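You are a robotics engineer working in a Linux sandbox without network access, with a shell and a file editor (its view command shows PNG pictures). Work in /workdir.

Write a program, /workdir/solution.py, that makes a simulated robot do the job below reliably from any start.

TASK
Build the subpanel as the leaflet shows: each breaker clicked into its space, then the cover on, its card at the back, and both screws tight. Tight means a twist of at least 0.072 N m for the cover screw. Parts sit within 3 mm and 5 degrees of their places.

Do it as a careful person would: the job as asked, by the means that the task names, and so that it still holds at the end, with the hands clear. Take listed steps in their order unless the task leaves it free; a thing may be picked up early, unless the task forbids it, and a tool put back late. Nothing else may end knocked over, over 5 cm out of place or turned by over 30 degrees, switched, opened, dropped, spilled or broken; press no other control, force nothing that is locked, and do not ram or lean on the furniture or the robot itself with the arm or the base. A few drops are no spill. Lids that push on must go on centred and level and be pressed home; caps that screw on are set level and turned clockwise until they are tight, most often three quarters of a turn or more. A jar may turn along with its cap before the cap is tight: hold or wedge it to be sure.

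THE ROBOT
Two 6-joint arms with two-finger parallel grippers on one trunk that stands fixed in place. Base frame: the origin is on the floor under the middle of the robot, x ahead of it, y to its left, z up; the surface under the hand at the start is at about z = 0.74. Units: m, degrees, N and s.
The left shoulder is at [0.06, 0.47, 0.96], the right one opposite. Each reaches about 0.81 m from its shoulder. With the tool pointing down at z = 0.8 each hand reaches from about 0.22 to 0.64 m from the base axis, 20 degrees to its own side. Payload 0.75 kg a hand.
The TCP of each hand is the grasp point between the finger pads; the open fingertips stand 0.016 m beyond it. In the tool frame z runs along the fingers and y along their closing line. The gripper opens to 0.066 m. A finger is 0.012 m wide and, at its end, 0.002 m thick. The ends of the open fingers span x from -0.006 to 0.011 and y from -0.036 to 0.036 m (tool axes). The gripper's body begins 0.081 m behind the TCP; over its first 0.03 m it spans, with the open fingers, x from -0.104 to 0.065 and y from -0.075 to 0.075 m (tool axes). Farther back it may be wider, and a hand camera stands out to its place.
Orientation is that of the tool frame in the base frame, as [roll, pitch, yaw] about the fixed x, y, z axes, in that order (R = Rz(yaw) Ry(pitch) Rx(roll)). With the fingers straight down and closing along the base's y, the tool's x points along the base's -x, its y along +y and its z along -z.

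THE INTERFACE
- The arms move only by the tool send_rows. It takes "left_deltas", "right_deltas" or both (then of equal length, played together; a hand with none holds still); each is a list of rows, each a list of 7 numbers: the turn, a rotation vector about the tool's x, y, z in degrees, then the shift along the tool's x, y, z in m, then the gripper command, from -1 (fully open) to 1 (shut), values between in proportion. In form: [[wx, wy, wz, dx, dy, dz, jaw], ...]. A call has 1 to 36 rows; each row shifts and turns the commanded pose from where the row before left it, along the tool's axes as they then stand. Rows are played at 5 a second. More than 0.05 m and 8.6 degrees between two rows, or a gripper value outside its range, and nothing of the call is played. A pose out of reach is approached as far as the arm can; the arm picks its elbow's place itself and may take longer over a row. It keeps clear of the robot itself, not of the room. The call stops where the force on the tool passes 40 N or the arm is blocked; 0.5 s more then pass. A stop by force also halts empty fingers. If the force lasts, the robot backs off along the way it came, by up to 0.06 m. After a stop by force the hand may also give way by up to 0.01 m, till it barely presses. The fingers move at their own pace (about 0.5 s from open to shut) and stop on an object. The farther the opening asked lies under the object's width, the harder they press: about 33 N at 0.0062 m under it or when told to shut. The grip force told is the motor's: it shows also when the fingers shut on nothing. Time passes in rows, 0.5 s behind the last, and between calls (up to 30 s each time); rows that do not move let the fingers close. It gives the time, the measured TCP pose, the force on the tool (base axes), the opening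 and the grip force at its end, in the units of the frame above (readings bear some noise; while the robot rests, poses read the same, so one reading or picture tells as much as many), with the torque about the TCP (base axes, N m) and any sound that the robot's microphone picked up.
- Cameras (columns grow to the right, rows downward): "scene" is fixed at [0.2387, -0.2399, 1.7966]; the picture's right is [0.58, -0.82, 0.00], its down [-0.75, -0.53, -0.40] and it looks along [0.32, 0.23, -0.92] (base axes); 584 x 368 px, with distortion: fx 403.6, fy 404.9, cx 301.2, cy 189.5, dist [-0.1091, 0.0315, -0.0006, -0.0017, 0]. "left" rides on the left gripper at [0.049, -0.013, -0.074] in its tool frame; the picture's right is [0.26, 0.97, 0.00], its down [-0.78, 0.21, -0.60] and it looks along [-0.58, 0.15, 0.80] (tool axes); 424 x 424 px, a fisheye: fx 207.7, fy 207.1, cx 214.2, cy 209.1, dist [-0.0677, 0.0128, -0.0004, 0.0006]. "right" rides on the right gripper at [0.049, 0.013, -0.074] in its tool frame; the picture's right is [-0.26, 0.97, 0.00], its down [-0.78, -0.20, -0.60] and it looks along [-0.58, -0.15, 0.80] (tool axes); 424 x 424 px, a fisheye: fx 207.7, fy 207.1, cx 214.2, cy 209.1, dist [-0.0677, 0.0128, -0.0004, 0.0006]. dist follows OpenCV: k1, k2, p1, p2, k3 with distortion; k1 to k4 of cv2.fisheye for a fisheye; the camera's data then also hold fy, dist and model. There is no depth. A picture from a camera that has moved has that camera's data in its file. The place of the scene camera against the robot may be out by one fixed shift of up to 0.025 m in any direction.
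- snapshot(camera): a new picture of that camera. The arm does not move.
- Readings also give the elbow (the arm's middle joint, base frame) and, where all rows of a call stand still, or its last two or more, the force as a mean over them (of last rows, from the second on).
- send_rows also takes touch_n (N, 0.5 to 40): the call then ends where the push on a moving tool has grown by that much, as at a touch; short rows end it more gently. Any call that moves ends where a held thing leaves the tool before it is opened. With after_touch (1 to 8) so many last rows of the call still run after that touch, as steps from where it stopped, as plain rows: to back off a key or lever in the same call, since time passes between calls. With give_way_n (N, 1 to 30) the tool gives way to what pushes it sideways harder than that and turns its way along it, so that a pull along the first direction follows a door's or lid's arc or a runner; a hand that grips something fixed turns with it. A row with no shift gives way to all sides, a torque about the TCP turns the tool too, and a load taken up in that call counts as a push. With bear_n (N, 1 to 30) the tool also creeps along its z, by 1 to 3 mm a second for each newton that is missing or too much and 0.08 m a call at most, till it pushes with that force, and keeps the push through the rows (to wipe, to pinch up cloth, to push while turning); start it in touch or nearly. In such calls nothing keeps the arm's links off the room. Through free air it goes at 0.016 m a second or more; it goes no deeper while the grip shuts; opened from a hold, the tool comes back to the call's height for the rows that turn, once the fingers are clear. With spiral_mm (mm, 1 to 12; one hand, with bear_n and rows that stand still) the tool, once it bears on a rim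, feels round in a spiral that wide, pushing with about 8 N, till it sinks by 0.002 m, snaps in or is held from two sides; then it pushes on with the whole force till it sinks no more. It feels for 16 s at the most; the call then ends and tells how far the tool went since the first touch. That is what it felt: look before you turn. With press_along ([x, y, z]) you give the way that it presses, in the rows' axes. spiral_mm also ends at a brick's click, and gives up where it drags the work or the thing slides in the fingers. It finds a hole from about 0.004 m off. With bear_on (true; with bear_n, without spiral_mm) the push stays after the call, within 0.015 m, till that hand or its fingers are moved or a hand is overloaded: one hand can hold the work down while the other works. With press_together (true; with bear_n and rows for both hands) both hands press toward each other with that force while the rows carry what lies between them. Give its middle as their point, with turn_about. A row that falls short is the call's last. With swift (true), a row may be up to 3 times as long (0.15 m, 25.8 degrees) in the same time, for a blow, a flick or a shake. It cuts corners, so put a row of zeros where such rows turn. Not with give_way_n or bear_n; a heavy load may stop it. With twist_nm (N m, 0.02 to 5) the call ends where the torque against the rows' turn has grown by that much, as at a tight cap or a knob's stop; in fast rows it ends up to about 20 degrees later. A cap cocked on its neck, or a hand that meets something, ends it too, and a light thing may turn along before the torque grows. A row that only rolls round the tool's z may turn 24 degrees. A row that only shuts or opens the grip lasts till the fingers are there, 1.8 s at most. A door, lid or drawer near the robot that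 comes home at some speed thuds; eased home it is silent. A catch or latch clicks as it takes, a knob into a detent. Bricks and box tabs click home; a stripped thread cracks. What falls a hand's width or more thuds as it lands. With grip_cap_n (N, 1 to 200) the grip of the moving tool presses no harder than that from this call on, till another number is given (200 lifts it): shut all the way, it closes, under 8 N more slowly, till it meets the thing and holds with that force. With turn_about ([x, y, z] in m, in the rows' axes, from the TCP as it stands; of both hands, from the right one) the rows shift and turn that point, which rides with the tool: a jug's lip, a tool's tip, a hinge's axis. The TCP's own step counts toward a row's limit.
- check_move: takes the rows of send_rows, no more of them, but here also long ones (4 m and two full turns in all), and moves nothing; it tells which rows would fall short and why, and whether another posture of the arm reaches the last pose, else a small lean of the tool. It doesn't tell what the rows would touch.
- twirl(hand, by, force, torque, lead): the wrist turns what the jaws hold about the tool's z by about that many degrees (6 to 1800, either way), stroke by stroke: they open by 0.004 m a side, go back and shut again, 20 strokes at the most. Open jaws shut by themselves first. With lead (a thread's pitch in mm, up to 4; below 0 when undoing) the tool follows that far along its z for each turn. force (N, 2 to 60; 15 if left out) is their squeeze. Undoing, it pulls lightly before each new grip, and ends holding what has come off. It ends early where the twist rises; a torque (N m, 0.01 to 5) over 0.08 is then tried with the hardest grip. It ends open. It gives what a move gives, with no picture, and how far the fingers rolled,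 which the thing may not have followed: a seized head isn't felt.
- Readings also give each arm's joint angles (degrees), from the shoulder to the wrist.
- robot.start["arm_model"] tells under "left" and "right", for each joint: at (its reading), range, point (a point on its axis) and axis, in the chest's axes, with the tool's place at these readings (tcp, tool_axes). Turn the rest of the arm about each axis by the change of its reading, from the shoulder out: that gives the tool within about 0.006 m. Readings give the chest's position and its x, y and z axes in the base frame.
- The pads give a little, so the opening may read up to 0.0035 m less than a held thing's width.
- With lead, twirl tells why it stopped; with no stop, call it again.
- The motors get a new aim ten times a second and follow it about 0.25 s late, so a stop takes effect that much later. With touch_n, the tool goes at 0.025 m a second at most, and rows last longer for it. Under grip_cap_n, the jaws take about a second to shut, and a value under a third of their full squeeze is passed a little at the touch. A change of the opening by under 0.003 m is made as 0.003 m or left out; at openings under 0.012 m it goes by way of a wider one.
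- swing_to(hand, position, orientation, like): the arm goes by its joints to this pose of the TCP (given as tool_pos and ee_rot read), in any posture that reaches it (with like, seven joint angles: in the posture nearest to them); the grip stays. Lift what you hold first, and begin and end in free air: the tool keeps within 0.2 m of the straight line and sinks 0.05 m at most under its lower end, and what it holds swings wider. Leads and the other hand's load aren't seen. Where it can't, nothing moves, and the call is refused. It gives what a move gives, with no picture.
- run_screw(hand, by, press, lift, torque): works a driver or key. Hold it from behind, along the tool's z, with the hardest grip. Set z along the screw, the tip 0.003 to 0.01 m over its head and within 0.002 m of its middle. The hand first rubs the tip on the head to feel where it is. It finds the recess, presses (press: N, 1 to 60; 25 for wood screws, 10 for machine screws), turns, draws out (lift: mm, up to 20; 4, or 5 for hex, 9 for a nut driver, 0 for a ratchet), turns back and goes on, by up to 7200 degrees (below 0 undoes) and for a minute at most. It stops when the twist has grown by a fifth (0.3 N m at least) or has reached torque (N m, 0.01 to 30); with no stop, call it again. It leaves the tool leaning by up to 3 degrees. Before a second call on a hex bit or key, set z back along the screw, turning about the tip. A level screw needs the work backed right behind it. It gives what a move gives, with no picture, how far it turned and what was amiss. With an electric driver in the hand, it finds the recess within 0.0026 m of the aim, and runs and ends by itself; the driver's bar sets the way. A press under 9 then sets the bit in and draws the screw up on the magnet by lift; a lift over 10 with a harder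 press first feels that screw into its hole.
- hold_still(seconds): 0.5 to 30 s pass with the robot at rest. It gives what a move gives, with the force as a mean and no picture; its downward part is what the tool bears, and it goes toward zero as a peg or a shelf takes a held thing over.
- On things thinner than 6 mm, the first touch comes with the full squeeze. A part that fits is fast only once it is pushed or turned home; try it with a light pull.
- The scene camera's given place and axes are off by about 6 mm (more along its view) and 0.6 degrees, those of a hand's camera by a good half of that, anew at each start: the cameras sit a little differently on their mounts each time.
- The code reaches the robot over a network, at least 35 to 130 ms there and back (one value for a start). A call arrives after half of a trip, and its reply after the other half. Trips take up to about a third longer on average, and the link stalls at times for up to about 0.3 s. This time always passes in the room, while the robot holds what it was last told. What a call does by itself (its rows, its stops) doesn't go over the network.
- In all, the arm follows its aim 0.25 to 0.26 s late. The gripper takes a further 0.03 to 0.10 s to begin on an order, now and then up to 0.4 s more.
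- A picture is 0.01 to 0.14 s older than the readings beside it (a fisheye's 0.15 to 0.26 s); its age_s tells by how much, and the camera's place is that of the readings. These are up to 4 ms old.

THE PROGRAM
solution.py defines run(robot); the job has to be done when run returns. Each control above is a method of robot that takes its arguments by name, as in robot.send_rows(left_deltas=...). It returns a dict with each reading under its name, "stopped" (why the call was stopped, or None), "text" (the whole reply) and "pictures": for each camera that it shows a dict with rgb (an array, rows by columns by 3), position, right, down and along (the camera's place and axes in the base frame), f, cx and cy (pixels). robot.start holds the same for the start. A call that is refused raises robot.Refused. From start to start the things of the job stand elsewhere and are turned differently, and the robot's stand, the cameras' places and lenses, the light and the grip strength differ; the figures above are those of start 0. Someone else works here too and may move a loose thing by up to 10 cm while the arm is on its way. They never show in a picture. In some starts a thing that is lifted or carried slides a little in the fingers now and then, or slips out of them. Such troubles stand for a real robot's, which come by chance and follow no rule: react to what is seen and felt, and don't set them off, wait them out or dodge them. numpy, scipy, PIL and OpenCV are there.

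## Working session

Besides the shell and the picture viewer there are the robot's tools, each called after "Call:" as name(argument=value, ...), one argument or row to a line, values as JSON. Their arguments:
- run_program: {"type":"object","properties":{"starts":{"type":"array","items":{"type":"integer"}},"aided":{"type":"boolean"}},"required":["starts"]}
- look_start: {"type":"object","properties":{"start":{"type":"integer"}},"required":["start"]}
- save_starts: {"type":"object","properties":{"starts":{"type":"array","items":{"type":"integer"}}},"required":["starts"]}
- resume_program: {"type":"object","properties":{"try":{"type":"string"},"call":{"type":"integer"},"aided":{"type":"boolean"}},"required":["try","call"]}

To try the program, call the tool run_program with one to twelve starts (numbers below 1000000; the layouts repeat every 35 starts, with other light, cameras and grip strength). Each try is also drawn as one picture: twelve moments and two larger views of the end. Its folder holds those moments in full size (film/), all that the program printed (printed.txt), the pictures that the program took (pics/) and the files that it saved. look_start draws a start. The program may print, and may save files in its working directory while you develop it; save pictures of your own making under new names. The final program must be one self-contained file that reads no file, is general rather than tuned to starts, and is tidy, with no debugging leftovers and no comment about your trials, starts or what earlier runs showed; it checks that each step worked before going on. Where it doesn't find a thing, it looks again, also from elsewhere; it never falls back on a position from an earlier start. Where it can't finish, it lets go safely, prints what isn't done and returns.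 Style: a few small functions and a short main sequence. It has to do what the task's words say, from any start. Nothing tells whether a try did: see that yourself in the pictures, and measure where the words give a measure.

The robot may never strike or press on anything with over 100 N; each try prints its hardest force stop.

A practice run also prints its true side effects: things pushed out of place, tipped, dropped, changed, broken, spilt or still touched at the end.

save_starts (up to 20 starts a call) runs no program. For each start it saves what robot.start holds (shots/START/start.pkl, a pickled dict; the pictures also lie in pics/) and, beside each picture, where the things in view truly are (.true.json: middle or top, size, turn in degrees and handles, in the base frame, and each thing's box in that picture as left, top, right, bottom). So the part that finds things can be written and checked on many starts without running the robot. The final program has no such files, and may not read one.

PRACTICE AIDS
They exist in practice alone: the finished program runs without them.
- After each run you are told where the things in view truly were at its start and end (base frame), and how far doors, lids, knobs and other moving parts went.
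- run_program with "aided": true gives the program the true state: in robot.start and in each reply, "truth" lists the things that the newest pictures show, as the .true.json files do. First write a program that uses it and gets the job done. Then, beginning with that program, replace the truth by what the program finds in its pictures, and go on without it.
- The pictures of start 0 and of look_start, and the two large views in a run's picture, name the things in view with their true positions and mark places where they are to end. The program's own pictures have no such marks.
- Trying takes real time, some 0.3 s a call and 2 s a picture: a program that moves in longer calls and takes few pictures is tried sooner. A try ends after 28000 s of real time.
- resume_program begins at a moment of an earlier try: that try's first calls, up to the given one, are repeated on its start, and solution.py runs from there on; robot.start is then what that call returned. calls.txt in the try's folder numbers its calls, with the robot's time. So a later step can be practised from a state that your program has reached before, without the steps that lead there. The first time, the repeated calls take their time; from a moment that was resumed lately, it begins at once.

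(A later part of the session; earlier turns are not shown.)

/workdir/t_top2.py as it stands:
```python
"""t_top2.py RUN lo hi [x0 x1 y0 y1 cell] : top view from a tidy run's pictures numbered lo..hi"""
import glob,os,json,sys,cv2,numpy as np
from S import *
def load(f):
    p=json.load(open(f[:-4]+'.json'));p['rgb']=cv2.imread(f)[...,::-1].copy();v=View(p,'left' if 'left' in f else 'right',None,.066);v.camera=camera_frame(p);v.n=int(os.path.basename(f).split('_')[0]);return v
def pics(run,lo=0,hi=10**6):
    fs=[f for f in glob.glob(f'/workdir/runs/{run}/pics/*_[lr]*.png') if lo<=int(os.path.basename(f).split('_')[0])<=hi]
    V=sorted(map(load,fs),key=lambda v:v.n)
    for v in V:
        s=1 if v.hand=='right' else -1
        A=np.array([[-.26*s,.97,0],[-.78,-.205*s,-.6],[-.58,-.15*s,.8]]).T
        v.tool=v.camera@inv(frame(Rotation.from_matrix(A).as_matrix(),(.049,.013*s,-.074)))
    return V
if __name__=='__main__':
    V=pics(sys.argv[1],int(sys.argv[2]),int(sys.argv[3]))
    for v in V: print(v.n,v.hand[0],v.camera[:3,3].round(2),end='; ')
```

```bash
cd /workdir; export OMP_NUM_THREADS=1; cat src/f_find.py; cat src/i_arrange.py
```

```text
# ---------------------------------------------------------------- finding things

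# For each paint: its usual tone, the spread of that, and how much warmer it looks in the shade.
LOOKS = {"wood": (5.0, 0.98, 0.17, 0.6, 0.17, 0.08, 0.4), "pine": (5.1, 1.24, 0.17, 0.3, 0.07, 0.05, 0.6),
         "dark": (4.1, 0.2, 0.04, 0.5, 0.22, 0.1, 0), "white": (5.45, 0.27, 0.09, 0.35, 0.2, 0.08, 0),
         "steel": (5.0, 0.05, 0.06, 0.55, 0.2, 0.08, 0), "floor": (4.4, 0.25, 0.07, 0.6, 0.22, 0.1, 0),
         "black": (3.6, 0.25, 0.03, 0.45, 0.3, 0.12, 0), "metal": (4.7, 0.5, 0.09, 0.8, 0.25, 0.1, 0.5),
         "copper": (4.2, 1.1, 0.0, 0.6, 0.5, 0.15, 0), "orange": (4.75, 2.2, 0.1, 0.7, 0.5, 0.17, 0),
         "red": (4.5, 1.7, -0.62, 0.9, 0.6, 0.22, 0), "blue": (4.6, -1.2, -0.05, 0.9, 0.5, 0.12, 0),
         "yellow": (4.8, 2.1, 0.68, 0.9, 0.7, 0.22, 0), "green": (4.5, -0.05, 0.88, 0.8, 0.35, 0.33, 0)}
LOOK = np.array([LOOKS[name] for name in PAINTS], np.float32)
UPS = {"driver": [X], **{colour: [Z, -Y, Y, X, -X] for colour in COLOURS}}


def likeness(tones, paint):
    """How well tones fit a paint, from 0 to 1."""
    miss = tones - LOOK[paint, :3]
    miss[..., 1] += LOOK[paint, 6] * miss[..., 0]
    miss /= LOOK[paint, 3:6]
    return np.minimum(1, np.exp(0.5 - 0.5 * np.einsum("...c,...c", miss, miss)))


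def sight(view, points):
    """How well a view shows upward faces at these points."""
    away = view.camera[:3, 3] - points
    square = np.einsum("...c,...c", away, away)
    return sample(view.clear, view.pixels(points)) * np.maximum(away[..., 2], 0) ** 4 / square ** 3


def resting(thing, spot, yaw, up=None):
    """The thing on the bench at a spot, turned by `yaw`; `up` is the direction in its own frame that points up."""
    R = thing.pose[:3, :3] if up is None else Rotation.align_vectors([Z], [up])[0].as_matrix()
    placed = thing.at(frame(rot(Z, yaw) @ R))
    return placed.at(shift(*(spot - placed.middle)[:2], BENCH - placed.lowest) @ placed.pose)


def top_side(thing):
    """Where that side of a thing points which would be on top if it came to rest."""
    return max((thing.pose[:3, :3] @ up for up in UPS.get(thing.name, [Z])), key=Z.dot)


def astray(thing):
    """Whether a thing lies on or against another, and not flat on the bench."""
    return thing.lowest > BENCH + 0.003 or top_side(thing)[2] < 0.998


def probes(thing, cell):
    """For each paint that shows from above, points that have it; the wood right around the thing counts too."""
    reach = thing.solid.radius + 5 * cell
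    points = grid(-reach, reach, -reach, reach, cell / 2, 1.2)
    depth, paint = thing.solid.cast(apply(inv(thing.pose), points.reshape(-1, 3)), -thing.pose[2:3, :3])
    height, paint = (1.2 - depth).reshape(points.shape[:2]), paint.reshape(points.shape[:2])
    low = abs(height - BENCH) < 0.09
    away = cv2.distanceTransform(np.uint8(~low), cv2.DIST_L2, 3)
    paint = np.where(low, paint, np.where((away > 3) & (away < 8) & np.isinf(height), PAINT["wood"], HIDDEN))
    points[..., 2] = np.where(low, height, BENCH)
    groups = {}
    for number in np.unique(paint[paint < HIDDEN]):
        inner = cv2.erode(np.uint8(paint == number), np.ones((3, 3)))
        if inner.sum() >= 4:
            groups[number] = np.random.default_rng(0).permutation(points[inner > 0])[:36 if inner.sum() > 99 else 8]
    return groups


class Scan:
    """Maps of the paints that several views show at each height over a part of the bench."""

    def __init__(self, views, area, cell):
        self.views, self.cell, self.points = views, cell, grid(*area, cell).astype(np.float32)
        self.level = functools.lru_cache(None)(self.level)

    def level(self, number):
        points = self.points + np.float32(1.5 * self.cell * number * Z)
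        maps, total = np.zeros((HIDDEN,) + points.shape[:2], np.float32), np.full(points.shape[:2], 0.1)
        for view in self.views:
            weight = sight(view, points)
            seen = weight > 0.3
            if seen.any():
                tones = sample(view.tones, view.pixels(points))[seen]
                maps[:, seen] += likeness(tones, np.arange(HIDDEN)[:, None]) * weight[seen]
                total[seen] += weight[seen]
        return np.float32(maps / total)

    def candidates(self, sought):
        """The likely poses of a thing, best first."""
        found, (rows, columns, _) = [], self.points.shape
        for up in UPS.get(sought.name, [Z]):
            thing = resting(sought, np.zeros(3), 0, up)
            groups, pad = probes(thing, self.cell), int(thing.solid.radius / self.cell) + 8
            padded = functools.lru_cache(None)(lambda level, paint: np.pad(self.level(level)[paint], pad))
            best, angle = np.zeros((2, rows, columns), np.float32)
            limit = 45 if thing.name in ("box", "leaflet") else 180
            for yaw in np.arange(-limit, limit, min(15, 130 * self.cell / thing.solid.radius)):
                score = np.ones_like(best)
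                for paint, points in groups.items():
                    cells = np.round((points @ rot(Z, yaw).T - BENCH * Z) / self.cell / [1, 1, 1.5]).astype(int)
                    score *= 0.05 + sum(padded(k, paint)[pad + i:pad + i + rows, pad + j:pad + j + columns]
                                        for i, j, k in cells) / len(cells)
                angle[score > best], best = yaw, np.maximum(best, score)
            for i, j in np.argwhere((best == cv2.dilate(best, np.ones((9, 9)))) & (best > 0.15 ** len(groups))):
                found.append((best[i, j] ** (1 / len(groups)), self.points[i, j], angle[i, j], thing))
        return (resting(thing, spot, yaw) for _, spot, yaw, thing in sorted(found, key=lambda hit: -hit[0]))


def agreement(thing, views, others):
    """How well the views show each of the thing's paints where it should be, from 0 to 1."""
    points, total, weight = apply(thing.pose, thing.solid.inner), np.zeros(HIDDEN + 1), np.zeros(HIDDEN + 1)
    for view in views:
        away = points - view.camera[:3, 3]
        _, paint, owner = trace(view, unit(away), [thing] + [other for other in others if other is not thing])
        own = (owner == 0) & (paint < HIDDEN)
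        if own.any():
            near = 1 / norm(away[own], axis=1) ** 3
            np.add.at(total, paint[own], near * likeness(sample(view.tones, view.pixels(points[own])), paint[own]))
            np.add.at(weight, paint[own], near)
    shown = weight > 0.01 * weight.sum()
    return np.average(total[shown] / weight[shown], weights=weight[shown] ** 0.25) if shown.any() else 0.0


def best_views(thing, views, count=6):
    points = apply(thing.pose, thing.solid.inner)
    return sorted(views, key=lambda view: -sight(view, points).mean())[:count]


def from_above(views, points, measure, sharpness=1):
    """A map of some measure of the tones that the views show at these points."""
    points, total, weight = np.float32(points), 0, 0.1 ** sharpness
    for view in views:
        seen = sight(view, points)[..., None] ** sharpness
        total, weight = total + seen * measure(sample(view.tones, view.pixels(points))), weight + seen
    return np.float32(total / weight)


def fit(thing, views, others, **options):
    """Refines a thing's pose and tells how well it then matches the views, from 0 to 1."""
    return refine(thing, views, others, **options) * agreement(thing, views, others)


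def covered(point, things, margin=0.008):
    return any((abs(apply(inv(thing.pose), point) - thing.solid.middle) < thing.solid.half + margin).all()
               for thing in things)


def find_things(views, sought, before):
    """As many as it can of the sought things, where these views show them. Box and leaflet may be hidden where they were."""
    scan, found = Scan(views, AREA, 0.004), []
    for group in (["box"], ["cover"], ["leaflet"], COLOURS, ["driver"]):
        missing = [thing.name for thing in sought if thing.name in group]
        options = [thing.at(thing.pose) for thing in before if thing.name in missing and not astray(thing)]
        for name, thing in {thing.name: thing for thing in sought if thing.name in group}.items():
            if name == "leaflet":
                options += itertools.islice((option for option in scan.candidates(thing) if option.room(found) > 0), 10)
            else:
                options += itertools.islice(scan.candidates(thing), 3 * missing.count(name) + 2)
        options = [option for option in options if not covered(option.middle, found)]
        reach = (24, 12, 4) if "leaflet" in group else (10, 4)
        scores = [fit(option, best_views(option, views), found, reach=reach) for option in options]
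        for k in np.argsort(scores)[::-1]:
            if scores[k] > 0.2 and options[k].name in missing and not covered(options[k].middle, found):
                found.append(options[k])
                missing.remove(options[k].name)
        found += [thing for thing in before if thing.name in missing and thing.name in ("box", "leaflet")]
    for thing in found:
        refine(thing, best_views(thing, views), found, reach=(4, 3))
    return found


def find_holder(views, things, area, cell=0.0015):
    """The screws' wooden holder: a dark hole with the four edges of a block around it."""
    points = grid(*area, cell, BENCH + 0.019)
    tones = from_above(views, points, lambda tones: tones, 2)
    ring = cv2.circle(np.zeros((9, 9), np.uint8), (4, 4), 4, 1)
    dots = (cv2.erode(tones[..., 0], ring) - tones[..., 0]) * (cv2.blur(tones[..., 1], (9, 9)) > 0.6)
    run = np.linspace(-0.8, 0.8, 15)[:, None]
    sides = np.array([[(HOLDER.half + out) * (a * X + b * Y + run * (b * X + a * Y)) for out in (-0.002, 0.002)]
                      for a, b in ((1, 0), (-1, 0), (0, 1), (0, -1))])
    best = (0.1, [])
    for i, j in np.argwhere((dots == cv2.dilate(dots, np.ones((9, 9)))) & (dots > 0.3)):
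        for yaw in range(0, 360, 3) if not covered(points[i, j], things) else ():
            pose = frame(rot(Z, yaw), points[i, j]) @ shift(0, 0.02, -0.019)
            seen = sample(tones, (apply(pose, sides) - points[0, 0])[..., 1::-1] / cell)
            edges = np.prod(norm(np.median(seen[:, 0] - seen[:, 1], axis=1), axis=1) + 0.02) ** 0.25
            best = max(best, (edges * dots[i, j], [Thing("holder", HOLDER, pose)]), key=lambda hit: hit[0])
    return best[1]


def find_screws(views, things, area, cell=0.00125):
    """Whatever may be a screw, the likeliest first: grey bars on the bench and grey heads over the holder's holes."""
    def greyness(tones):
        return np.clip(3.65 - 0.3 * tones[..., :1] - 2 * tones[..., 1:2], 0, 1)
    points, offsets = grid(*area, cell, BENCH + 0.003), grid(*[-18 * cell, 18.5 * cell] * 2, cell)
    level = from_above(views, points, greyness)[..., 0]
    best, angle = np.zeros((2,) + level.shape, np.float32)
    for yaw in range(0, 180, 10):
        local, score = (offsets @ rot(Z, yaw))[..., :2], 1
        beyond = abs(local) - [0.01, 0.0025]
        for axis, sign in itertools.product((0, 1), (1, -1)):
            band = (sign * local[..., axis] >= 0) & (beyond[..., 1 - axis] < 0)
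            inner, outer = (band & (abs(beyond[..., axis] - at) < 0.004) for at in (-0.004, 0.006))
            score = np.minimum(score, cv2.filter2D(level, -1, np.float32(inner / inner.sum() - outer / outer.sum())))
        angle[score > best], best = yaw, np.maximum(best, score)
    found = [(best[i, j], resting(Thing("screw", SCREW, frame(rot(Y, 82))), points[i, j], angle[i, j]))
             for i, j in np.argwhere((best == cv2.dilate(best, np.ones((15, 15)))) & (best > 0.22))
             if not covered(points[i, j], things, 0.005)]
    for holder, side in itertools.product([thing for thing in things if thing.name == "holder"], (1, -1)):
        screw = Thing("screw", SCREW, holder.pose @ shift(0, 0.02 * side, 0.009))
        found.append((from_above(views, apply(screw.pose, SCREW.inner[40:]), greyness).mean() - 0.3, screw))
    return [screw for _, screw in sorted(found, key=lambda hit: -hit[0])]


def upright(thing):
    return thing.pose[2, 2] > 0.9


def on_cover(screw):
    return screw.lowest > BENCH + 0.03


def as_metal(view):
    """A view that shows nothing but how metallic each pixel looks."""
    plain = copy.copy(view)
    plain.tones = TONES[PAINT["wood"]] + view.metal[..., None] * (TONES[PAINT["metal"]] - TONES[PAINT["wood"]])
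    return plain


def over_steel(view, box):
    """A view in which metal is whatever shows fine contrast where the bare cover or one of its holes should be."""
    pixels = np.stack(np.meshgrid(*[np.arange(0.5, n, 2) for n in view.rgb.shape[1::-1]]), -1)
    rays = view.rays(pixels).reshape(-1, 3)
    depth, paint, _ = trace(view, rays, [box])
    from_hole = norm(abs(apply(inv(box.pose), view.camera[:3, 3] + depth[:, None] * rays)) - hole(1)[:3, 3], axis=1)
    steel = np.uint8((paint == PAINT["steel"]) | (paint < HIDDEN) & (from_hole < 0.005)).reshape(pixels.shape[:2])
    steel = np.float32(cv2.resize(cv2.erode(steel, np.ones((3, 3))), view.rgb.shape[1::-1]))
    light, plain = view.tones[..., 0] * steel, copy.copy(view)
    light += (1 - steel) * cv2.blur(light, (21, 21)) / (cv2.blur(steel, (21, 21)) + 1e-6)
    fine = cv2.GaussianBlur(light, (0, 0), 0.8) - cv2.medianBlur(np.uint8(40 * light), 15) / 40
    plain.metal = np.float32(np.where(steel, np.clip((cv2.GaussianBlur(abs(fine), (0, 0), 1) - 0.04) / 0.12, 0, 1), 0.3))
    return plain


def fit_screw(screw, views, others, turns):
    """Moves a screw, turned by one of these angles, onto the metal in the views; tells how well it then matches."""
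    def cover(pose, own, moves):
        return np.mean([sample(view.metal, view.pixels(apply(pose, own) + moves)).mean(1) for view in views], axis=0)
    ends = [] if upright(screw) else [np.array([0.003 * Y, -0.003 * Y, 0 * Y]) + z * Z for z in (-0.006, 0.029)]
    for span, yaws in ((0.003 if upright(screw) else 0.008, [0] if upright(screw) else turns), (0.0012, range(-8, 9, 2))):
        moves, best = grid(*[-span, 1.01 * span] * 2, span / 6, 0).reshape(-1, 1, 3), (-1, None)
        for yaw in yaws:
            pose = shift(*screw.middle) @ frame(rot(Z, yaw)) @ shift(*-screw.middle) @ screw.pose
            share = cover(pose, SCREW_FILL, moves) - 0.5 * sum(cover(pose, end, moves) for end in ends)
            best = max(best, (share.max(), shift(*moves[share.argmax(), 0]) @ pose), key=lambda hit: hit[0])
        screw.pose = best[1]
    if on_cover(screw):
        return min(cover(screw.pose, SCREW_FILL[SCREW_FILL[:, 2] // 0.0075 == third], np.zeros((1, 1, 3)))[0]
                   for third in range(3))
    refine(screw, [as_metal(view) for view in views], others, LYING, reach=(3, 2))
    return best[0]


def find_on_cover(views, box, side):
    """The screw lying near one of the cover's holes that fits the views best, and how well it does."""
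    views, lying = [over_steel(view, box) for view in views], resting(Thing("screw", SCREW, frame(rot(Y, 82))), np.zeros(3), 0)
    screws = [lying.at(box.pose @ hole(side) @ shift(*spot) @ lying.pose)
              for spot in grid(-0.06, 0.062, -0.012, 0.013, 0.012, -BENCH - 0.0005).reshape(-1, 3)]
    return max(((fit_screw(screw, views, [box], range(0, 360, 15)) * (screw.room([box]) > -0.006), screw) for screw in screws),
               key=lambda hit: hit[0])


# ---------------------------------------------------------------- arranging the bench

STATION = shift(0.32, -0.085, BENCH)
LOOSE = COLOURS + ("driver", "screw")
PINCHED = np.array([0.003, 0.003, 0.0005, 0.2, 0.2, 8])
TOP_GRIP = leaning(60.3 * Z, X, [0], 43, 15)[1]


def nearest_first(shop, thing):
    return sorted(shop.arms, key=lambda arm: norm(thing.middle - SHOULDER[arm.hand]))


def move(shop, thing, ups, good, keep_out=(), home=None):
    """Sets a thing down at a place that `good` accepts, if a hand can; tells whether it did."""
    others, grips = shop.others(thing), grips_for(thing)
    for arm in shop.arms if thing.name in ("driver", "screw") else nearest_first(shop, thing):
        spots = free_spots(others + list(keep_out), thing.middle[:2] if home is None else home[arm.hand])
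        spots = spots[abs(spots[:, 1] - shop.middle) < 0.56]
        spots = spots[norm((spots - SHOULDER["right"])[:, :2], axis=1) < {ready: 0.58, passed_over: 0.69}.get(good, 2)]
        for pair in zip(grips[::2], grips[1::2]):
            for grip in sorted(pair, key=lambda grip: strain(arm, thing.pose @ grip.frame)):
                for up in ups if can_grip(arm, thing, grip, others) else ():
                    place = find_place(arm, thing, grip, up, others, spots,
                                       lambda place: good(shop, place, others, 0.01), list(keep_out))
                    if place:
                        put(shop, arm, thing, take(shop, arm, thing, grip), place)
                        return True
    return False


def drag(shop, arm, thing, grip, goal):
    """Slides a thing over the bench by a grip, in short stretches with a look after each."""
    approach(shop, arm, thing, grip)
    lead = np.zeros(3)
    try:
        for _ in range(8 if abs(arm.grip(0) - grip.width) < min(0.005, 0.7 * grip.width) else 0):
            away = gap(thing.pose, goal) * [1, 1, 0, 0, 0, 1]
            if norm(away[:2]) < 0.01 and abs(away[5]) < 12:
                break
            M = nudged(thing.pose, away / max(1, norm(away[:2]) / 0.09, abs(away[5]) / 30)) @ grip.frame
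            held = inv(arm.tool) @ thing.pose
            arm.line(shift(*lead) @ M, 0.012, free=False)
            lead = np.clip((lead + M[:3, 3] - arm.tool[:3, 3]) * [0.7, 0.7, 0], -0.02, 0.02)
            log("drag lead", lead, arm.force)
            thing.pose = levelled(arm.tool @ held, BENCH)
            confirm(shop, arm.look(), thing, PINCHED, about=shift(*arm.tool[:3, 3]))
    finally:
        arm.press([arm.tool], np.zeros(3))
        let_go(arm, grip)
    confirm(shop, arm.look(), thing)


def freeing_ways(shop, thing):
    """Shifts for a thing that has no grip: first those that give it some, then those toward a shoulder."""
    others, rated = shop.others(thing), []
    for length, angle in itertools.product((0.05, 0.09), range(0, 360, 15)):
        way = shift(*length * rot(Z, angle)[:, 0])
        there = thing.at(way @ thing.pose)
        if (there.middle[0] > 0.24 and abs(there.middle[1] - shop.middle) < 0.6
                and (astray(thing) or not in_the_way(others, thing, there.pose, 0.005))):
            grips = sum(can_grip(arm, there, grip, others, 0.01) for arm in shop.arms for grip in grips_for(there)[:36])
            rated.append((min(norm(there.middle - at) for at in SHOULDER.values()) - 0.03 * min(grips, 8), way))
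    return [way for _, way in sorted(rated, key=lambda option: option[0])]


def purchases(thing, way):
    """Where the fingertips may press to slide a thing one way: on its top, or behind the edge of the cover's window."""
    tips, along = [thing.middle], unit(way[:3, 3])
    if thing.name == "cover":
        edge = min([0.023, 0.102] / (abs(along @ thing.pose[:3, :2]) + 1e-6))
        tips = [thing.middle + (edge - 0.028) * along + y * thing.pose[:3, 1] for y in (0, 0.05, -0.05, 0.07, -0.07)]
        tips += list(apply(thing.pose, [(x, y, 0.016) for x in (-0.05, 0.05) for y in (-0.075, 0.075)]))
    depths = [thing.solid.cast(apply(inv(thing.pose), tip + 0.1 * Z), -thing.pose[2:3, :3])[0][0] for tip in tips]
    return [tip + (0.1 - min(depth, 0.107)) * Z for tip, depth in zip(tips, depths)]


def shove(shop, thing):
    """Slides a thing with the fingertips pressed on it; tells whether there was a way."""
    others, postures = shop.others(thing), list(itertools.product(
        (0, 90, -90), (0, 25, -25, 12, -12), (20, 35, 42, 46, 50, 54, 62, 70, 5)))
    for way, tip, arm, (roll, slant, lean) in (
            option for way in freeing_ways(shop, thing)
            for option in itertools.product([way], purchases(thing, way), shop.arms, postures)):
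        M = lifted(pointing(arm.hand, tip, lean, slant, roll) @ inv(TIP), 0.006 * np.sin(np.radians(lean)))
        if all(reaches(arm, F, 1) and hand_at(F, 0).lowest > BENCH + 0.001 and hand_at(F, 0).room(others) > 0.003
               for F in [M] + between(M, way @ M, 0.03)) and hand_at(lifted(M, 0.006), 0).room([thing]) > 0:
            arm.grip(0)
            travel(shop, arm, lifted(M, 0.025))
            advance(arm, lifted(M, 0.01))
            if arm.line(M, 0.004, free=False):
                path = [lifted(F, -0.002) for F in [M] * 3 + between(M, way @ M, 0.006)]
                arm.press(path, -(3.5 + 1.6 * WEIGHTS.get(thing.name, 1.0)) * Z)
            log("shoved", thing.name, way[:2, 3], gap(way @ M, arm.tool) * [1000, 1000, 1000, 1, 1, 1], arm.force)
            arm.line(raised(arm.hand, arm.tool, 0.03), free=False)
            survey(shop)
            return True
    return False


def ready(shop, breaker, others, margin=0.003):
    """Whether a breaker stands where the right hand can take it from above."""
    return (upright(breaker) and reaches(shop.right, breaker.pose @ TOP_GRIP.frame, 1000 * margin)
            and can_grip(shop.right, breaker, TOP_GRIP, others, margin))


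def passed_over(shop, breaker, others, margin=0.003):
    """Whether a breaker stands where the right hand can take it by leaning."""
    return upright(breaker) and any(
        reaches(shop.right, breaker.pose @ grip.frame, 1000 * margin) and can_grip(shop.right, breaker, grip, others, margin)
        for grip in nose_grips(breaker, [35]))


def handy(shop, thing, others, margin=0.003):
    """Whether a thing lies so that it is easily taken again."""
    arm = nearest_first(shop, thing)[0]
    grips = nose_grips(thing, [35 if upright(thing) else 55]) if thing.name in COLOURS else grips_for(thing)[:2]
    return any(reaches(arm, thing.pose @ grip.frame, 20) and can_grip(arm, thing, grip, others, margin) for grip in grips)


def put_aside(shop, thing, keep_out):
    if thing.name == "driver":
        return any(move(shop, thing, [X], good, keep_out, {"left": (0.1, 0.6), "right": (0.15, -0.7)})
                   for good in (driver_grip, handy))
    if thing.name == "screw":
        return move(shop, thing, [None], handy, keep_out, {"left": (0.45, 0), "right": (0.42, -0.5)})
    return move(shop, thing, [Z], ready, keep_out) or move(shop, thing, UPS[thing.name], handy, keep_out)


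def make_room(shop, thing, keep_out=()):
    """Takes the nearest neighbour that can be moved away from a thing."""
    around = zone([thing.at(shift(x, y, 0) @ thing.pose) for x, y in itertools.product((-0.08, 0.08), repeat=2)])
    near = [other for other in shop.named(*LOOSE) if other is not thing and other.room([around]) < 0.01]
    return any(put_aside(shop, other, [around, *keep_out])
               for other in sorted(near, key=lambda other: other.room([thing], 0.2)))


def clear_away(shop, keep_out):
    """Moves as many loose things as it can out of some spaces."""
    for _ in range(12):
        blocking = [thing for thing in shop.named(*LOOSE) if thing.room(keep_out) < 0.012]
        if not (any(put_aside(shop, thing, keep_out) for thing in blocking)
                or any(make_room(shop, thing, keep_out) for thing in blocking)):
            return


def fish_out(shop, thing):
    """Takes a thing out of a tight place with a pinch that may be askew or brush a wall; tells whether it did."""
    others = shop.others(thing)
    spots = free_spots(others, (0.45, -0.35))
    for margin, skew, arm, grip in itertools.product(
            (0.003, 0.001, -0.001, -0.0025, -0.004), (0, 15, -15), shop.arms, tight_grips(thing.solid)):
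        askew = grip._replace(frame=grip.frame @ TIP @ frame(rot(X, skew)) @ inv(TIP))
        if askew.frame[:3, 2] @ thing.pose[2, :3] < -0.45 and all(
                can_grip(arm, thing, askew._replace(opening=opening), others, margin)
                for opening in (grip.opening, grip.width - 0.01)):
            places = (find_place(arm, thing, grip, up, others, spots, lambda place: True, [])
                      for up in UPS[thing.name] + [None])
            for place in filter(None, places):
                take(shop, arm, thing, askew)
                put(shop, arm, thing, grip, place)
                return True
    return False


def pick_up_strays(shop):
    """Sets whatever has fallen onto other things back on the bench."""
    for _ in range(6):
        strays = [thing for thing in shop.named("driver", *COLOURS) if astray(thing)]
        strays += [screw for screw in shop.named("screw") if on_cover(screw) and not upright(screw)]
        if not strays:
            return
        if not (any(put_aside(shop, thing, []) for thing in strays)
                or any(fish_out(shop, thing) for thing in strays)
                or any(make_room(shop, thing) or shove(shop, thing) for thing in strays)):
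            break
    raise Setback("a fallen part cannot be taken")


def stand_ready(shop, colour):
    """A breaker of this colour that stands ready for the right hand."""
    for _ in range(8):
        breakers = sorted(shop.named(colour), key=lambda thing: norm(thing.middle - SHOULDER["right"]))
        lying = [breaker for breaker in breakers if not upright(breaker)]
        for breaker in breakers:
            if ready(shop, breaker, shop.others(breaker)):
                return breaker
        if not (any(move(shop, breaker, [Z], ready) for breaker in breakers)
                or any(move(shop, breaker, [Z], passed_over) for breaker in breakers
                       if not passed_over(shop, breaker, shop.others(breaker)))
                or any(move(shop, breaker, [Z], handy) for breaker in lying)
                or any(move(shop, breaker, [-Y, Y, Z, X, -X], handy) for breaker in breakers
                       if not handy(shop, breaker, shop.others(breaker)))
                or any(make_room(shop, breaker) for breaker in breakers)
                or any(fish_out(shop, breaker) or shove(shop, breaker) for breaker in breakers)):
            break
    raise Setback(f"no {colour} breaker can be taken")


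def station_box(shop):
    """Draws the box by its front wall to where both arms can work on it."""
    for _ in range(4):
        box = shop.one("box")
        away = gap(box.pose, STATION)
        if norm(away[:2]) < 0.015 and abs(away[5]) < 14:
            return
        way = between(box.pose, STATION, 0.012, 1)
        options = [(arm, grip) for grip in leaning((-78.5, 0, 54), X, (25, 35, 45), 2.5, 22) for arm in shop.arms
                   if all(reaches(arm, F @ grip.frame, 4) for F in [box.pose] + way)
                   and reaches(arm, backed(box.pose @ grip.frame, 0.035))]
        if not options:
            break
        arm, grip = min(options, key=lambda option: sum(strain(option[0], F @ option[1].frame) for F in (box.pose, STATION)))
        hands = [hand_at(backed(F @ grip.frame, back), grip.opening) for F in (box.pose, STATION) for back in (0, 0.035)]
        clear_away(shop, [zone([box] + [box.at(shift(0, y, 0) @ STATION) for y in (-0.03, 0.04)]), zone(hands)])
        blocking = in_the_way(shop.named(*LOOSE), box, STATION, 0)
        if not blocking:
            drag(shop, arm, box, grip, STATION)
        elif not any(fish_out(shop, thing) or shove(shop, thing) for thing in blocking):
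            break
    raise Setback("the box cannot be drawn near")
```

```bash
cd /workdir; export OMP_NUM_THREADS=1; (timeout 100 python3 t_sv.py 056_start193 0 &  timeout 100 python3 t_sv.py 056_start186 ; wait); cat runs/056_start186/printed.txt; cat runs/056_start193/printed.txt; cat runs/056_start176/printed.txt
```

```text
056_start193 [638, 953, 1043, 1134, 1309, 1399, 1501, 1591, 1681, 1771, 1861, 1965, 2055, 2145]
056_start186 [968, 1185, 1335, 1476, 1760, 2114, 2259, 2418, 2592, 2729, 2854, 2937, 3078, 3162]
the screw is not in its hole; looking again
the screw is not in the fingers; looking again
the screw is not in the fingers; looking again
the screw is not in its hole; looking again
the screw is not in its hole; looking again
the screw is not in the fingers; looking again
the right arm was stopped on its way; looking again
the box is not where it was; looking again
the screw is not in the fingers; looking again
the screw is not where it was; looking again
the right arm was stopped on its way; looking again
something is in the right hand's way; looking again
the right arm was stopped on its way; looking again
the right arm was stopped on its way; looking again
not done: the screws, putting the screwdriver down, the last look at the panel
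the left arm was stopped on its way; looking again
no screw can be taken; looking again
no screw can be taken; looking again
no screw can be taken; looking again
no screw can be taken; looking again
no screw can be taken; looking again
no screw can be taken; looking again
no screw can be taken; looking again
no screw can be taken; looking again
no screw can be taken; looking again
no screw can be taken; looking again
no screw can be taken; looking again
no screw can be taken; looking again
no screw can be taken; looking again
no screw can be taken; looking again
not done: the screws, putting the screwdriver down, the last look at the panel
something is in the right hand's way; looking again
the screw is not in the fingers; looking again
no screw can be taken; looking again
no screw can be taken; looking again
no screw can be taken; looking again
no screw can be taken; looking again
no screw can be taken; looking again
no screw can be taken; looking again
no screw can be taken; looking again
no screw can be taken; looking again
no screw can be taken; looking again
no screw can be taken; looking again
no screw can be taken; looking again
no screw can be taken; looking again
no screw can be taken; looking again
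not done: the screws, putting the screwdriver down, the last look at the panel
```

Call:
save_starts(
  starts=[193,186],
)

```text
shots/193: start.pkl, pics/000_scene.true.json, pics/000_right.true.json, pics/000_left.true.json
shots/186: start.pkl, pics/000_scene.true.json, pics/000_right.true.json, pics/000_left.true.json
```

```bash
cd /workdir; export OMP_NUM_THREADS=1; python3 - <<'E'
import json,glob
for s in (193,186):
    seen=set()
    for f in glob.glob(f'shots/{s}/pics/*.true.json'):
        d=json.load(open(f))
        for t in (d if isinstance(d,list) else d.get('things',d)):
            k=str({a:b for a,b in t.items() if a not in ('box',)})[:200]
            if k not in seen: seen.add(k);print(s,k)
E
cat src/h_act.py
```

```text
193 {'name': 'panel cover', 'centre': [0.627, 0.263, 0.756], 'size': [0.278, 0.168, 0.033], 'yaw': -85.0, 'tilt': 0, 'foot_top_z': [0.74, 0.773]}
193 {'name': 'double breaker', 'centre': [0.671, -0.255, 0.765], 'size': [0.05, 0.076, 0.083], 'yaw': -29.0, 'tilt': 90, 'foot_top_z': [0.74, 0.79]}
193 {'name': 'single breaker', 'centre': [0.343, 0.077, 0.752], 'size': [0.025, 0.076, 0.083], 'yaw': -37.0, 'tilt': 90, 'foot_top_z': [0.74, 0.765]}
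193 {'name': 'single breaker', 'centre': [0.533, -0.252, 0.752], 'size': [0.025, 0.076, 0.083], 'yaw': -17.0, 'tilt': 90, 'foot_top_z': [0.74, 0.765]}
193 {'name': 'single breaker', 'centre': [0.403, 0.198, 0.782], 'size': [0.025, 0.076, 0.083], 'yaw': -113.0, 'tilt': 0, 'foot_top_z': [0.74, 0.823]}
193 {'name': 'single breaker', 'centre': [0.43, -0.266, 0.752], 'size': [0.025, 0.076, 0.083], 'yaw': 84.0, 'tilt': 90, 'foot_top_z': [0.74, 0.765]}
193 {'name': 'single breaker', 'centre': [0.381, 0.306, 0.752], 'size': [0.025, 0.076, 0.083], 'yaw': -23.0, 'tilt': 90, 'foot_top_z': [0.74, 0.765]}
193 {'name': 'single breaker', 'centre': [0.465, -0.429, 0.752], 'size': [0.025, 0.076, 0.083], 'yaw': -18.0, 'tilt': 90, 'foot_top_z': [0.74, 0.765]}
193 {'name': 'panel screwdriver', 'centre': [0.455, -0.038, 0.755], 'size': [0.204, 0.034, 0.031], 'yaw': -90.0, 'tilt': 0, 'foot_top_z': [0.74, 0.771], 'handles': [[0.455, 0.018, 0.755]]}
186 {'name': 'panel cover', 'centre': [0.659, 0.299, 0.756], 'size': [0.278, 0.168, 0.033], 'yaw': -78.0, 'tilt': 0, 'foot_top_z': [0.74, 0.773]}
186 {'name': 'double breaker', 'centre': [0.554, -0.278, 0.765], 'size': [0.05, 0.076, 0.083], 'yaw': -175.0, 'tilt': 90, 'foot_top_z': [0.74, 0.79]}
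186 {'name': 'single breaker', 'centre': [0.326, 0.089, 0.752], 'size': [0.025, 0.076, 0.083], 'yaw': -173.0, 'tilt': 90, 'foot_top_z': [0.74, 0.765]}
186 {'name': 'single breaker', 'centre': [0.363, -0.261, 0.752], 'size': [0.025, 0.076, 0.083], 'yaw': 156.0, 'tilt': 90, 'foot_top_z': [0.74, 0.765]}
186 {'name': 'single breaker', 'centre': [0.487, 0.171, 0.782], 'size': [0.025, 0.076, 0.083], 'yaw': -106.0, 'tilt': 0, 'foot_top_z': [0.74, 0.823]}
186 {'name': 'single breaker', 'centre': [0.478, -0.317, 0.782], 'size': [0.025, 0.076, 0.083], 'yaw': 2.0, 'tilt': 0, 'foot_top_z': [0.74, 0.823]}
186 {'name': 'single breaker', 'centre': [0.384, 0.289, 0.752], 'size': [0.025, 0.076, 0.083], 'yaw': -174.0, 'tilt': 90, 'foot_top_z': [0.74, 0.765]}
186 {'name': 'single breaker', 'centre': [0.513, -0.459, 0.752], 'size': [0.025, 0.076, 0.083], 'yaw': 174.0, 'tilt': 90, 'foot_top_z': [0.74, 0.765]}
186 {'name': 'panel screwdriver', 'centre': [0.448, -0.045, 0.755], 'size': [0.204, 0.034, 0.031], 'yaw': -93.0, 'tilt': 0, 'foot_top_z': [0.74, 0.771], 'handles': [[0.45, 0.011, 0.755]]}
186 {'name': 'subpanel box', 'centre': [0.57, -0.05, 0.777], 'size': [0.27, 0.16, 0.074], 'yaw': -90.0, 'tilt': 0, 'foot_top_z': [0.74, 0.814]}


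# ---------------------------------------------------------------- looking, taking and putting

# Hand poses about the shoulder: azimuth toward the middle, radius, height, lean, slant and roll.
SURVEY = ((-8, 0.36, 0.96, -10, 15, 0), (15, 0.32, 0.98, -15, -20, 45), (52, 0.42, 0.97, -10, 0, 85),
          (55, 0.55, 0.93, 15, 20, 115), (36, 0.65, 0.92, 35, 0, 160), (5, 0.65, 0.92, 35, 0, 160),
          (12, 0.50, 0.94, 5, -25, 70), (25, 0.52, 0.92, -5, 0, 0), (52, 0.52, 0.96, -5, -10, -20),
          (35, 0.40, 0.95, 10, 25, -70), (0, 0.50, 0.94, 15, -20, -105), (18, 0.65, 0.92, 35, 0, -160))
TRIES = 14
WEIGHTS = {"cover": 4.8, "green": 2.0, "screw": 0.0}
SEEN_BEFORE = np.array([0.005, 0.005, 0.0005, 0.2, 0.2, 4])
AROUND = ((15, 0), (-15, 0), (0, 15), (0, -15))
ONE_SPACE_OFF = [(0, 25.4 * spaces) for spaces in (-3, -2, -1, 1, 2, 3)]


class Setback(Exception):
    """A step has gone wrong, and the things have to be found again."""


class Workshop:
    """The arms, the things as they were last seen, and the parts that are not yet built in."""

    def __init__(self, robot, kit):
        self.arms = self.right, self.left = Arm(robot, "right"), Arm(robot, "left")
        self.kit = [Thing(name, SOLIDS[name], np.eye(4)) for name in kit]
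        self.things, self.stale, self.calibrated, self.middle = [], True, False, None
        self.swings, self.screws = itertools.cycle((0, -12, 8, -5, 4)), {-1: "loose", 1: "loose"}

    def named(self, *names):
        return [thing for thing in self.things if thing.name in names]

    def one(self, name):
        if not self.named(name):
            raise Setback(f"the {name} is not in sight")
        return self.named(name)[0]

    def others(self, thing):
        return [other for other in self.things if other is not thing]

    def use_up(self, part):
        self.things.remove(part)
        self.kit.remove(next(other for other in self.kit if other.name == part.name))


def travel(shop, arm, M, load=()):
    """Takes a hand over everything to a tool frame, with the other arm out of the way."""
    for other in shop.arms:
        if other is not arm and not other.parked:
            park(shop, other)
    arm.parked, arm.carried = False, load
    if not cross(shop, arm, M):
        raise Setback(f"the {arm.hand} arm was stopped on its way")


def cross(shop, arm, M):
    things = [thing for thing in shop.things if thing not in [held for held, _ in arm.carried]]
    if arm.unsure:
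        arm.line(overhead(arm, arm.tool, arm.carried, things))
        arm.sync()
    return arm.follow(route(arm, M, arm.carried, things))


def park(shop, arm):
    arm.parked = True
    M = pointing(arm.hand, SHOULDER[arm.hand] * [1, 1.1, 0] + [0.26, 0, 1.02])
    cross(shop, arm, overhead(arm, M, arm.carried, []))


def tour(shop, arm, swing):
    """Pictures of this arm's half of the bench, and with each where the camera sits on the hand as read."""
    side, shots = -np.sign(SHOULDER[arm.hand][1]), []
    arm.grip(OPEN)
    for azimuth, radius, height, lean, slant, roll in SURVEY:
        spot = SHOULDER[arm.hand] * [1, 1, 0] + radius * rot(Z, side * (azimuth + swing))[:, 0] + height * Z
        travel(shop, arm, pointing(arm.hand, spot, lean, side * slant, side * roll))
        arm.rest()
        picture = arm.picture()
        shots.append((picture, inv(read_pose(arm.reply, arm.hand)) @ camera_frame(picture)))
    if not shop.calibrated:
        arm.mount = nudged(arm.mount, np.mean([gap(arm.mount, mount) for _, mount in shots], axis=0))
    return [arm.view(picture) for picture, _ in shots]


def look_round(shop, point, distance, count, apart=18, first=None):
    """Close views of a point from several sides, by the first or else the nearest hand that gets them."""
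    views = []
    for arm in sorted(shop.arms, key=lambda arm: (arm is not first, norm(point - SHOULDER[arm.hand]))):
        for M in itertools.islice(vantages(arm, point, distance, shop.things), 40):
            toward = unit(point - (M @ arm.mount)[:3, 3])
            if len(views) < count and all(toward @ unit(point - view.camera[:3, 3]) < np.cos(np.radians(apart))
                                          for view in views):
                arm.grip(OPEN)
                travel(shop, arm, M)
                views.append(arm.look())
        if len(views) > count / 2:
            break
    return views


def inspect(shop, screw, arm=None, turns=range(0, 360, 10)):
    """Looks closely at what may be a screw; tells whether it is one."""
    views, before = look_round(shop, screw.middle, 0.125, 3, first=arm), screw.pose
    views = [over_steel(view, shop.one("box")) for view in views] if on_cover(screw) else views
    match = fit_screw(screw, views, shop.things, turns) if views else 0
    for view in views:
        note(shop, view, screw, "inspect", match, before)
    return match > 0.35


def hunt(shop, part, spots):
    """Looks closely at some spots for a part that may lie on, in or against other things."""
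    known, best = shop.things, (0.25, None)
    for spot in np.multiply(spots, [1, 1, 0]) + BENCH * Z:
        if best[0] < 0.4:
            shop.things = known + [Thing("unknown", UNKNOWN, shift(*spot))]
            views = look_round(shop, spot + 0.04 * Z, 0.23, 7, 27)
            shop.things = known
            for _ in range(3):
                if views and best[0] < 0.4:
                    best = max(best, search(part, views, known, spot), key=lambda hit: hit[0])
            for view in views:
                note(shop, view, best[1], "hunt", best[0])
    known += filter(None, best[1:])


def hunt_on_cover(shop, side):
    box = shop.one("box")
    views = look_round(shop, (box.pose @ hole(side))[:3, 3], 0.125, 3)
    refine(box, views, shop.things, SEEN_BEFORE)
    match, screw = find_on_cover(views, box, side) if views else (0, None)
    for view in views:
        note(shop, view, screw, "on cover", match)
    if match > 0.45:
        shop.things.insert(0, screw)


def missing(shop, names):
    return [part for number, part in enumerate(shop.kit) if part.name in names
            and len(shop.named(part.name)) <= [other.name for other in shop.kit[:number]].count(part.name)]


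def survey(shop):
    """Finds everything on the bench, looking again from elsewhere while a part is missing."""
    views, before = [], shop.things
    for swing in itertools.islice(shop.swings, 3):
        views += tour(shop, shop.right, swing) + tour(shop, shop.left, swing)
        if not shop.calibrated:
            errors = {arm.hand: arm.error for arm in shop.arms}
            calibrate(views, {arm.hand: arm.mount for arm in shop.arms}, errors)
            shop.right.error, shop.left.error, shop.calibrated = errors["right"], errors["left"], True
        shop.things = find_things(views, shop.kit, before) + [Thing("stand", STAND, np.eye(4))]
        for part in missing(shop, ("cover", "driver", *COLOURS)) if before else ():
            gone = [thing.middle for thing in before
                    if thing.name == part.name and not covered(thing.middle, shop.named(part.name))]
            hunt(shop, part, gone + [shop.one("box").middle])
        if not missing(shop, ("box", "cover", "driver", *COLOURS)):
            break
    shop.middle = shop.one("box").middle[1] if shop.middle is None else shop.middle
    shop.things += find_holder(views, shop.things, (0.4, 0.8, shop.middle - 0.55, shop.middle + 0.55))
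    for screw in find_screws(views, shop.things, (0.185, 0.82, shop.middle - 0.685, shop.middle + 0.685))[:6]:
        if missing(shop, ["screw"]) and inspect(shop, screw):
            shop.things.append(screw)
    for side, state in shop.screws.items():
        if state == "loose" and missing(shop, ["screw"]) and not shop.named("cover"):
            hunt_on_cover(shop, side)
    shop.stale = False
    keep(views, shop)
    log("surveyed", *[(t.name, t.middle.round(3)) for t in shop.things])


def confirm(shop, view, thing, loose=SEEN_BEFORE, guesses=(), about=None):
    """Corrects the pose of a thing that should be in this view; `guesses` are shifts (mm) to try besides."""
    others, best = shop.others(thing), (0.07, None)
    start = levelled(thing.pose, BENCH) if thing.name == "box" else thing.pose
    for number, guess in enumerate([(0, 0), *guesses]):
        option = thing.at(shift(*rot(Z, heading(start[:3, 0])) @ np.r_[guess, 0] / 1000) @ start)
        edges = refine(option, [view], others, loose, about, (16, 6, 3))
        match = (edges > 0.3) * edges * agreement(option, [view], others) / (1.15 if number else 1)
        best = max(best, (match, option.pose), key=lambda hit: hit[0])
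    before, thing.pose = thing.pose, thing.pose if best[1] is None else best[1]
    note(shop, view, thing, "confirm", best[0], before)
    if best[1] is None:
        raise Setback(f"the {thing.name} is not where it was")


def check_hold(arm, thing, grip):
    if abs(arm.opening - grip.width) > min(0.005, grip.width / 4):
        raise Setback(f"the {thing.name} is not in the fingers")


def held_as(shop, arm, view, thing, grip):
    """The grip as the hand's camera shows it."""
    check_hold(arm, thing, grip)
    thing.pose = before = view.tool @ inv(grip.frame)
    if thing.name == "screw":
        return grip
    options = {reach: thing.at(before) for reach in ((6, 3), (12, 5, 3), (24, 8, 3))}
    match, reach = max((refine(option, [view], shop.others(thing), IN_HAND, view.tool @ TIP, reach) - reach[0] / 500, reach)
                       for reach, option in options.items())
    thing.pose = options[reach].pose if match > 0.3 else before
    note(shop, view, thing, "held", match, before)
    return grip._replace(frame=inv(thing.pose) @ view.tool)


def advance(arm, M, step=0.006, at_most=None):
    """Goes straight to a tool frame; if something is in the way it backs off and keeps clear of that frame from then on."""
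    start = arm.tool
    if not arm.line(M, step) or arm.settle(M, 3, 3) > 8 or at_most and arm.settle(M, 1.2, 3) > at_most:
        log("blocked", gap(arm.tool, M) * [1000, 1000, 1000, 1, 1, 1], arm.force)
        arm.blocked.append(M)
        arm.line(start, free=False)
        raise Setback(f"something is in the {arm.hand} hand's way")


def approach(shop, arm, thing, grip):
    """Brings the open fingers round a thing."""
    arm.grip(grip.opening)
    travel(shop, arm, backed(thing.pose @ grip.frame, 0.035))
    if thing.name != "screw":
        confirm(shop, arm.look(), thing, guesses=ONE_SPACE_OFF if thing.name == "box" else AROUND)
    M = lifted(thing.pose @ grip.frame, 0.002 * (thing.name == "screw"))
    advance(arm, backed(M, 0.025))
    advance(arm, M, at_most=6 if grip.width > 0.05 else 10)


def pinch_screw(shop, arm, screw, grip):
    """Picks up a screw right after a close look, since it hardly shows between the fingers; gives the grip."""
    if not inspect(shop, screw, arm, range(-20, 21, 10)):
        raise Setback("the screw is not where it was")
    approach(shop, arm, screw, grip)
    for depth in [0] if upright(screw) else np.arange(0, 0.008, 0.0015):
        arm.press([lifted(screw.pose @ grip.frame, -depth)] * 2, -1.5 * Z * (not upright(screw)))
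        log("   touch", depth, arm.force, round(1000 * gap(screw.pose @ grip.frame, arm.tool)[2], 1))
        if arm.force[2] > 3:
            break
    width = 0.0035 if arm.grip(0) < 0.005 else grip.width
    centring = apply(inv(grip.frame), HEAD)[1] - apply(inv(arm.tool) @ screw.pose, HEAD)[1]
    rise = gap(screw.pose @ grip.frame, arm.tool)[2] * (not upright(screw))
    screw.pose = shift(*centring * arm.tool[:3, 1] + rise * Z) @ screw.pose
    note(shop, arm.look(), screw, "pinched", arm.opening)
    grip = Grip(inv(screw.pose) @ arm.tool, width, grip.opening)
    arm.line(raised(arm.hand, arm.tool, 0.016), 0.004, free=False)
    return grip


def take(shop, arm, thing, grip):
    """Grips a thing; gives the grip as it came out."""
    if thing.name == "screw":
        grip = pinch_screw(shop, arm, thing, grip)
    else:
        approach(shop, arm, thing, grip)
        arm.grip(0)
    arm.load, arm.holding = WEIGHTS.get(thing.name, 1.0), (thing, grip, thing.at(thing.pose))
    note(shop, None, thing, "taken", arm.opening, arm.tool @ inv(grip.frame))
    check_hold(arm, thing, grip)
    return grip


def let_go(arm, grip):
    arm.load, arm.holding, arm.carried, arm.swivelled = 0.0, None, (), False
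    arm.grip(grip.opening)
    arm.line(backed(arm.tool, 0.035), 0.006, free=False)


def put(shop, arm, thing, grip, place):
    travel(shop, arm, lifted(place.pose @ grip.frame, 0.025), [(thing, grip)])
    grip = held_as(shop, arm, arm.look(), thing, grip)
    M = place.pose @ grip.frame
    advance(arm, lifted(M, 0.005))
    arm.settle(lifted(M, 0.005), 1.5, 2)
    arm.line(lifted(M, -0.0015), 0.002, free=False)
    let_go(arm, grip)
    thing.pose = place.pose
    if thing.name != "screw":
        confirm(shop, arm.look(), thing)
    elif not inspect(shop, thing):
        raise Setback("the screw has rolled away")


def put_back(shop, arm, thing, grip, place):
    """Puts a held thing back where it was taken, or on a free spot if that was off the bench or too tight."""
    others, standing = shop.others(thing), thing.name == "screw" and upright(place)
    if standing or place.lowest > BENCH + 0.003 or arm.swivelled and place.room(shop.named("box")) < 0.03:
        up = unit(unit(-grip.frame[:3, 2] * [1, 1, 0]) + 0.14 * Z) if standing else None
        place = find_place(arm, place, grip, up, others, free_spots(others, (0.45, -0.45)), lambda place: True, []) or place
    (lay_down if arm.swivelled else put)(shop, arm, thing, grip, place)


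def set_down(shop):
    """Empties both hands."""
    for arm in shop.arms:
        arm.parked = False
    for arm in shop.arms:
        if arm.holding and arm.opening > 0.003:
            with contextlib.suppress(Setback, ValueError):
                put_back(shop, arm, *arm.holding)
        if arm.holding:
            thing, grip, _ = arm.holding
            thing.pose = arm.tool @ inv(grip.frame)
            let_go(arm, grip)


def persist(shop, step, *arguments):
    """Does a step; after a setback it empties the hands, looks round and tries again. Tells whether it got done."""
    for _ in range(TRIES):
        try:
            if shop.stale:
                survey(shop)
                pick_up_strays(shop)
            step(shop, *arguments)
            return True
        except (Setback, ValueError) as setback:
            log("SETBACK", setback)
            print(f"{setback}; looking again")
            set_down(shop)
            shop.stale = True
    return False
```

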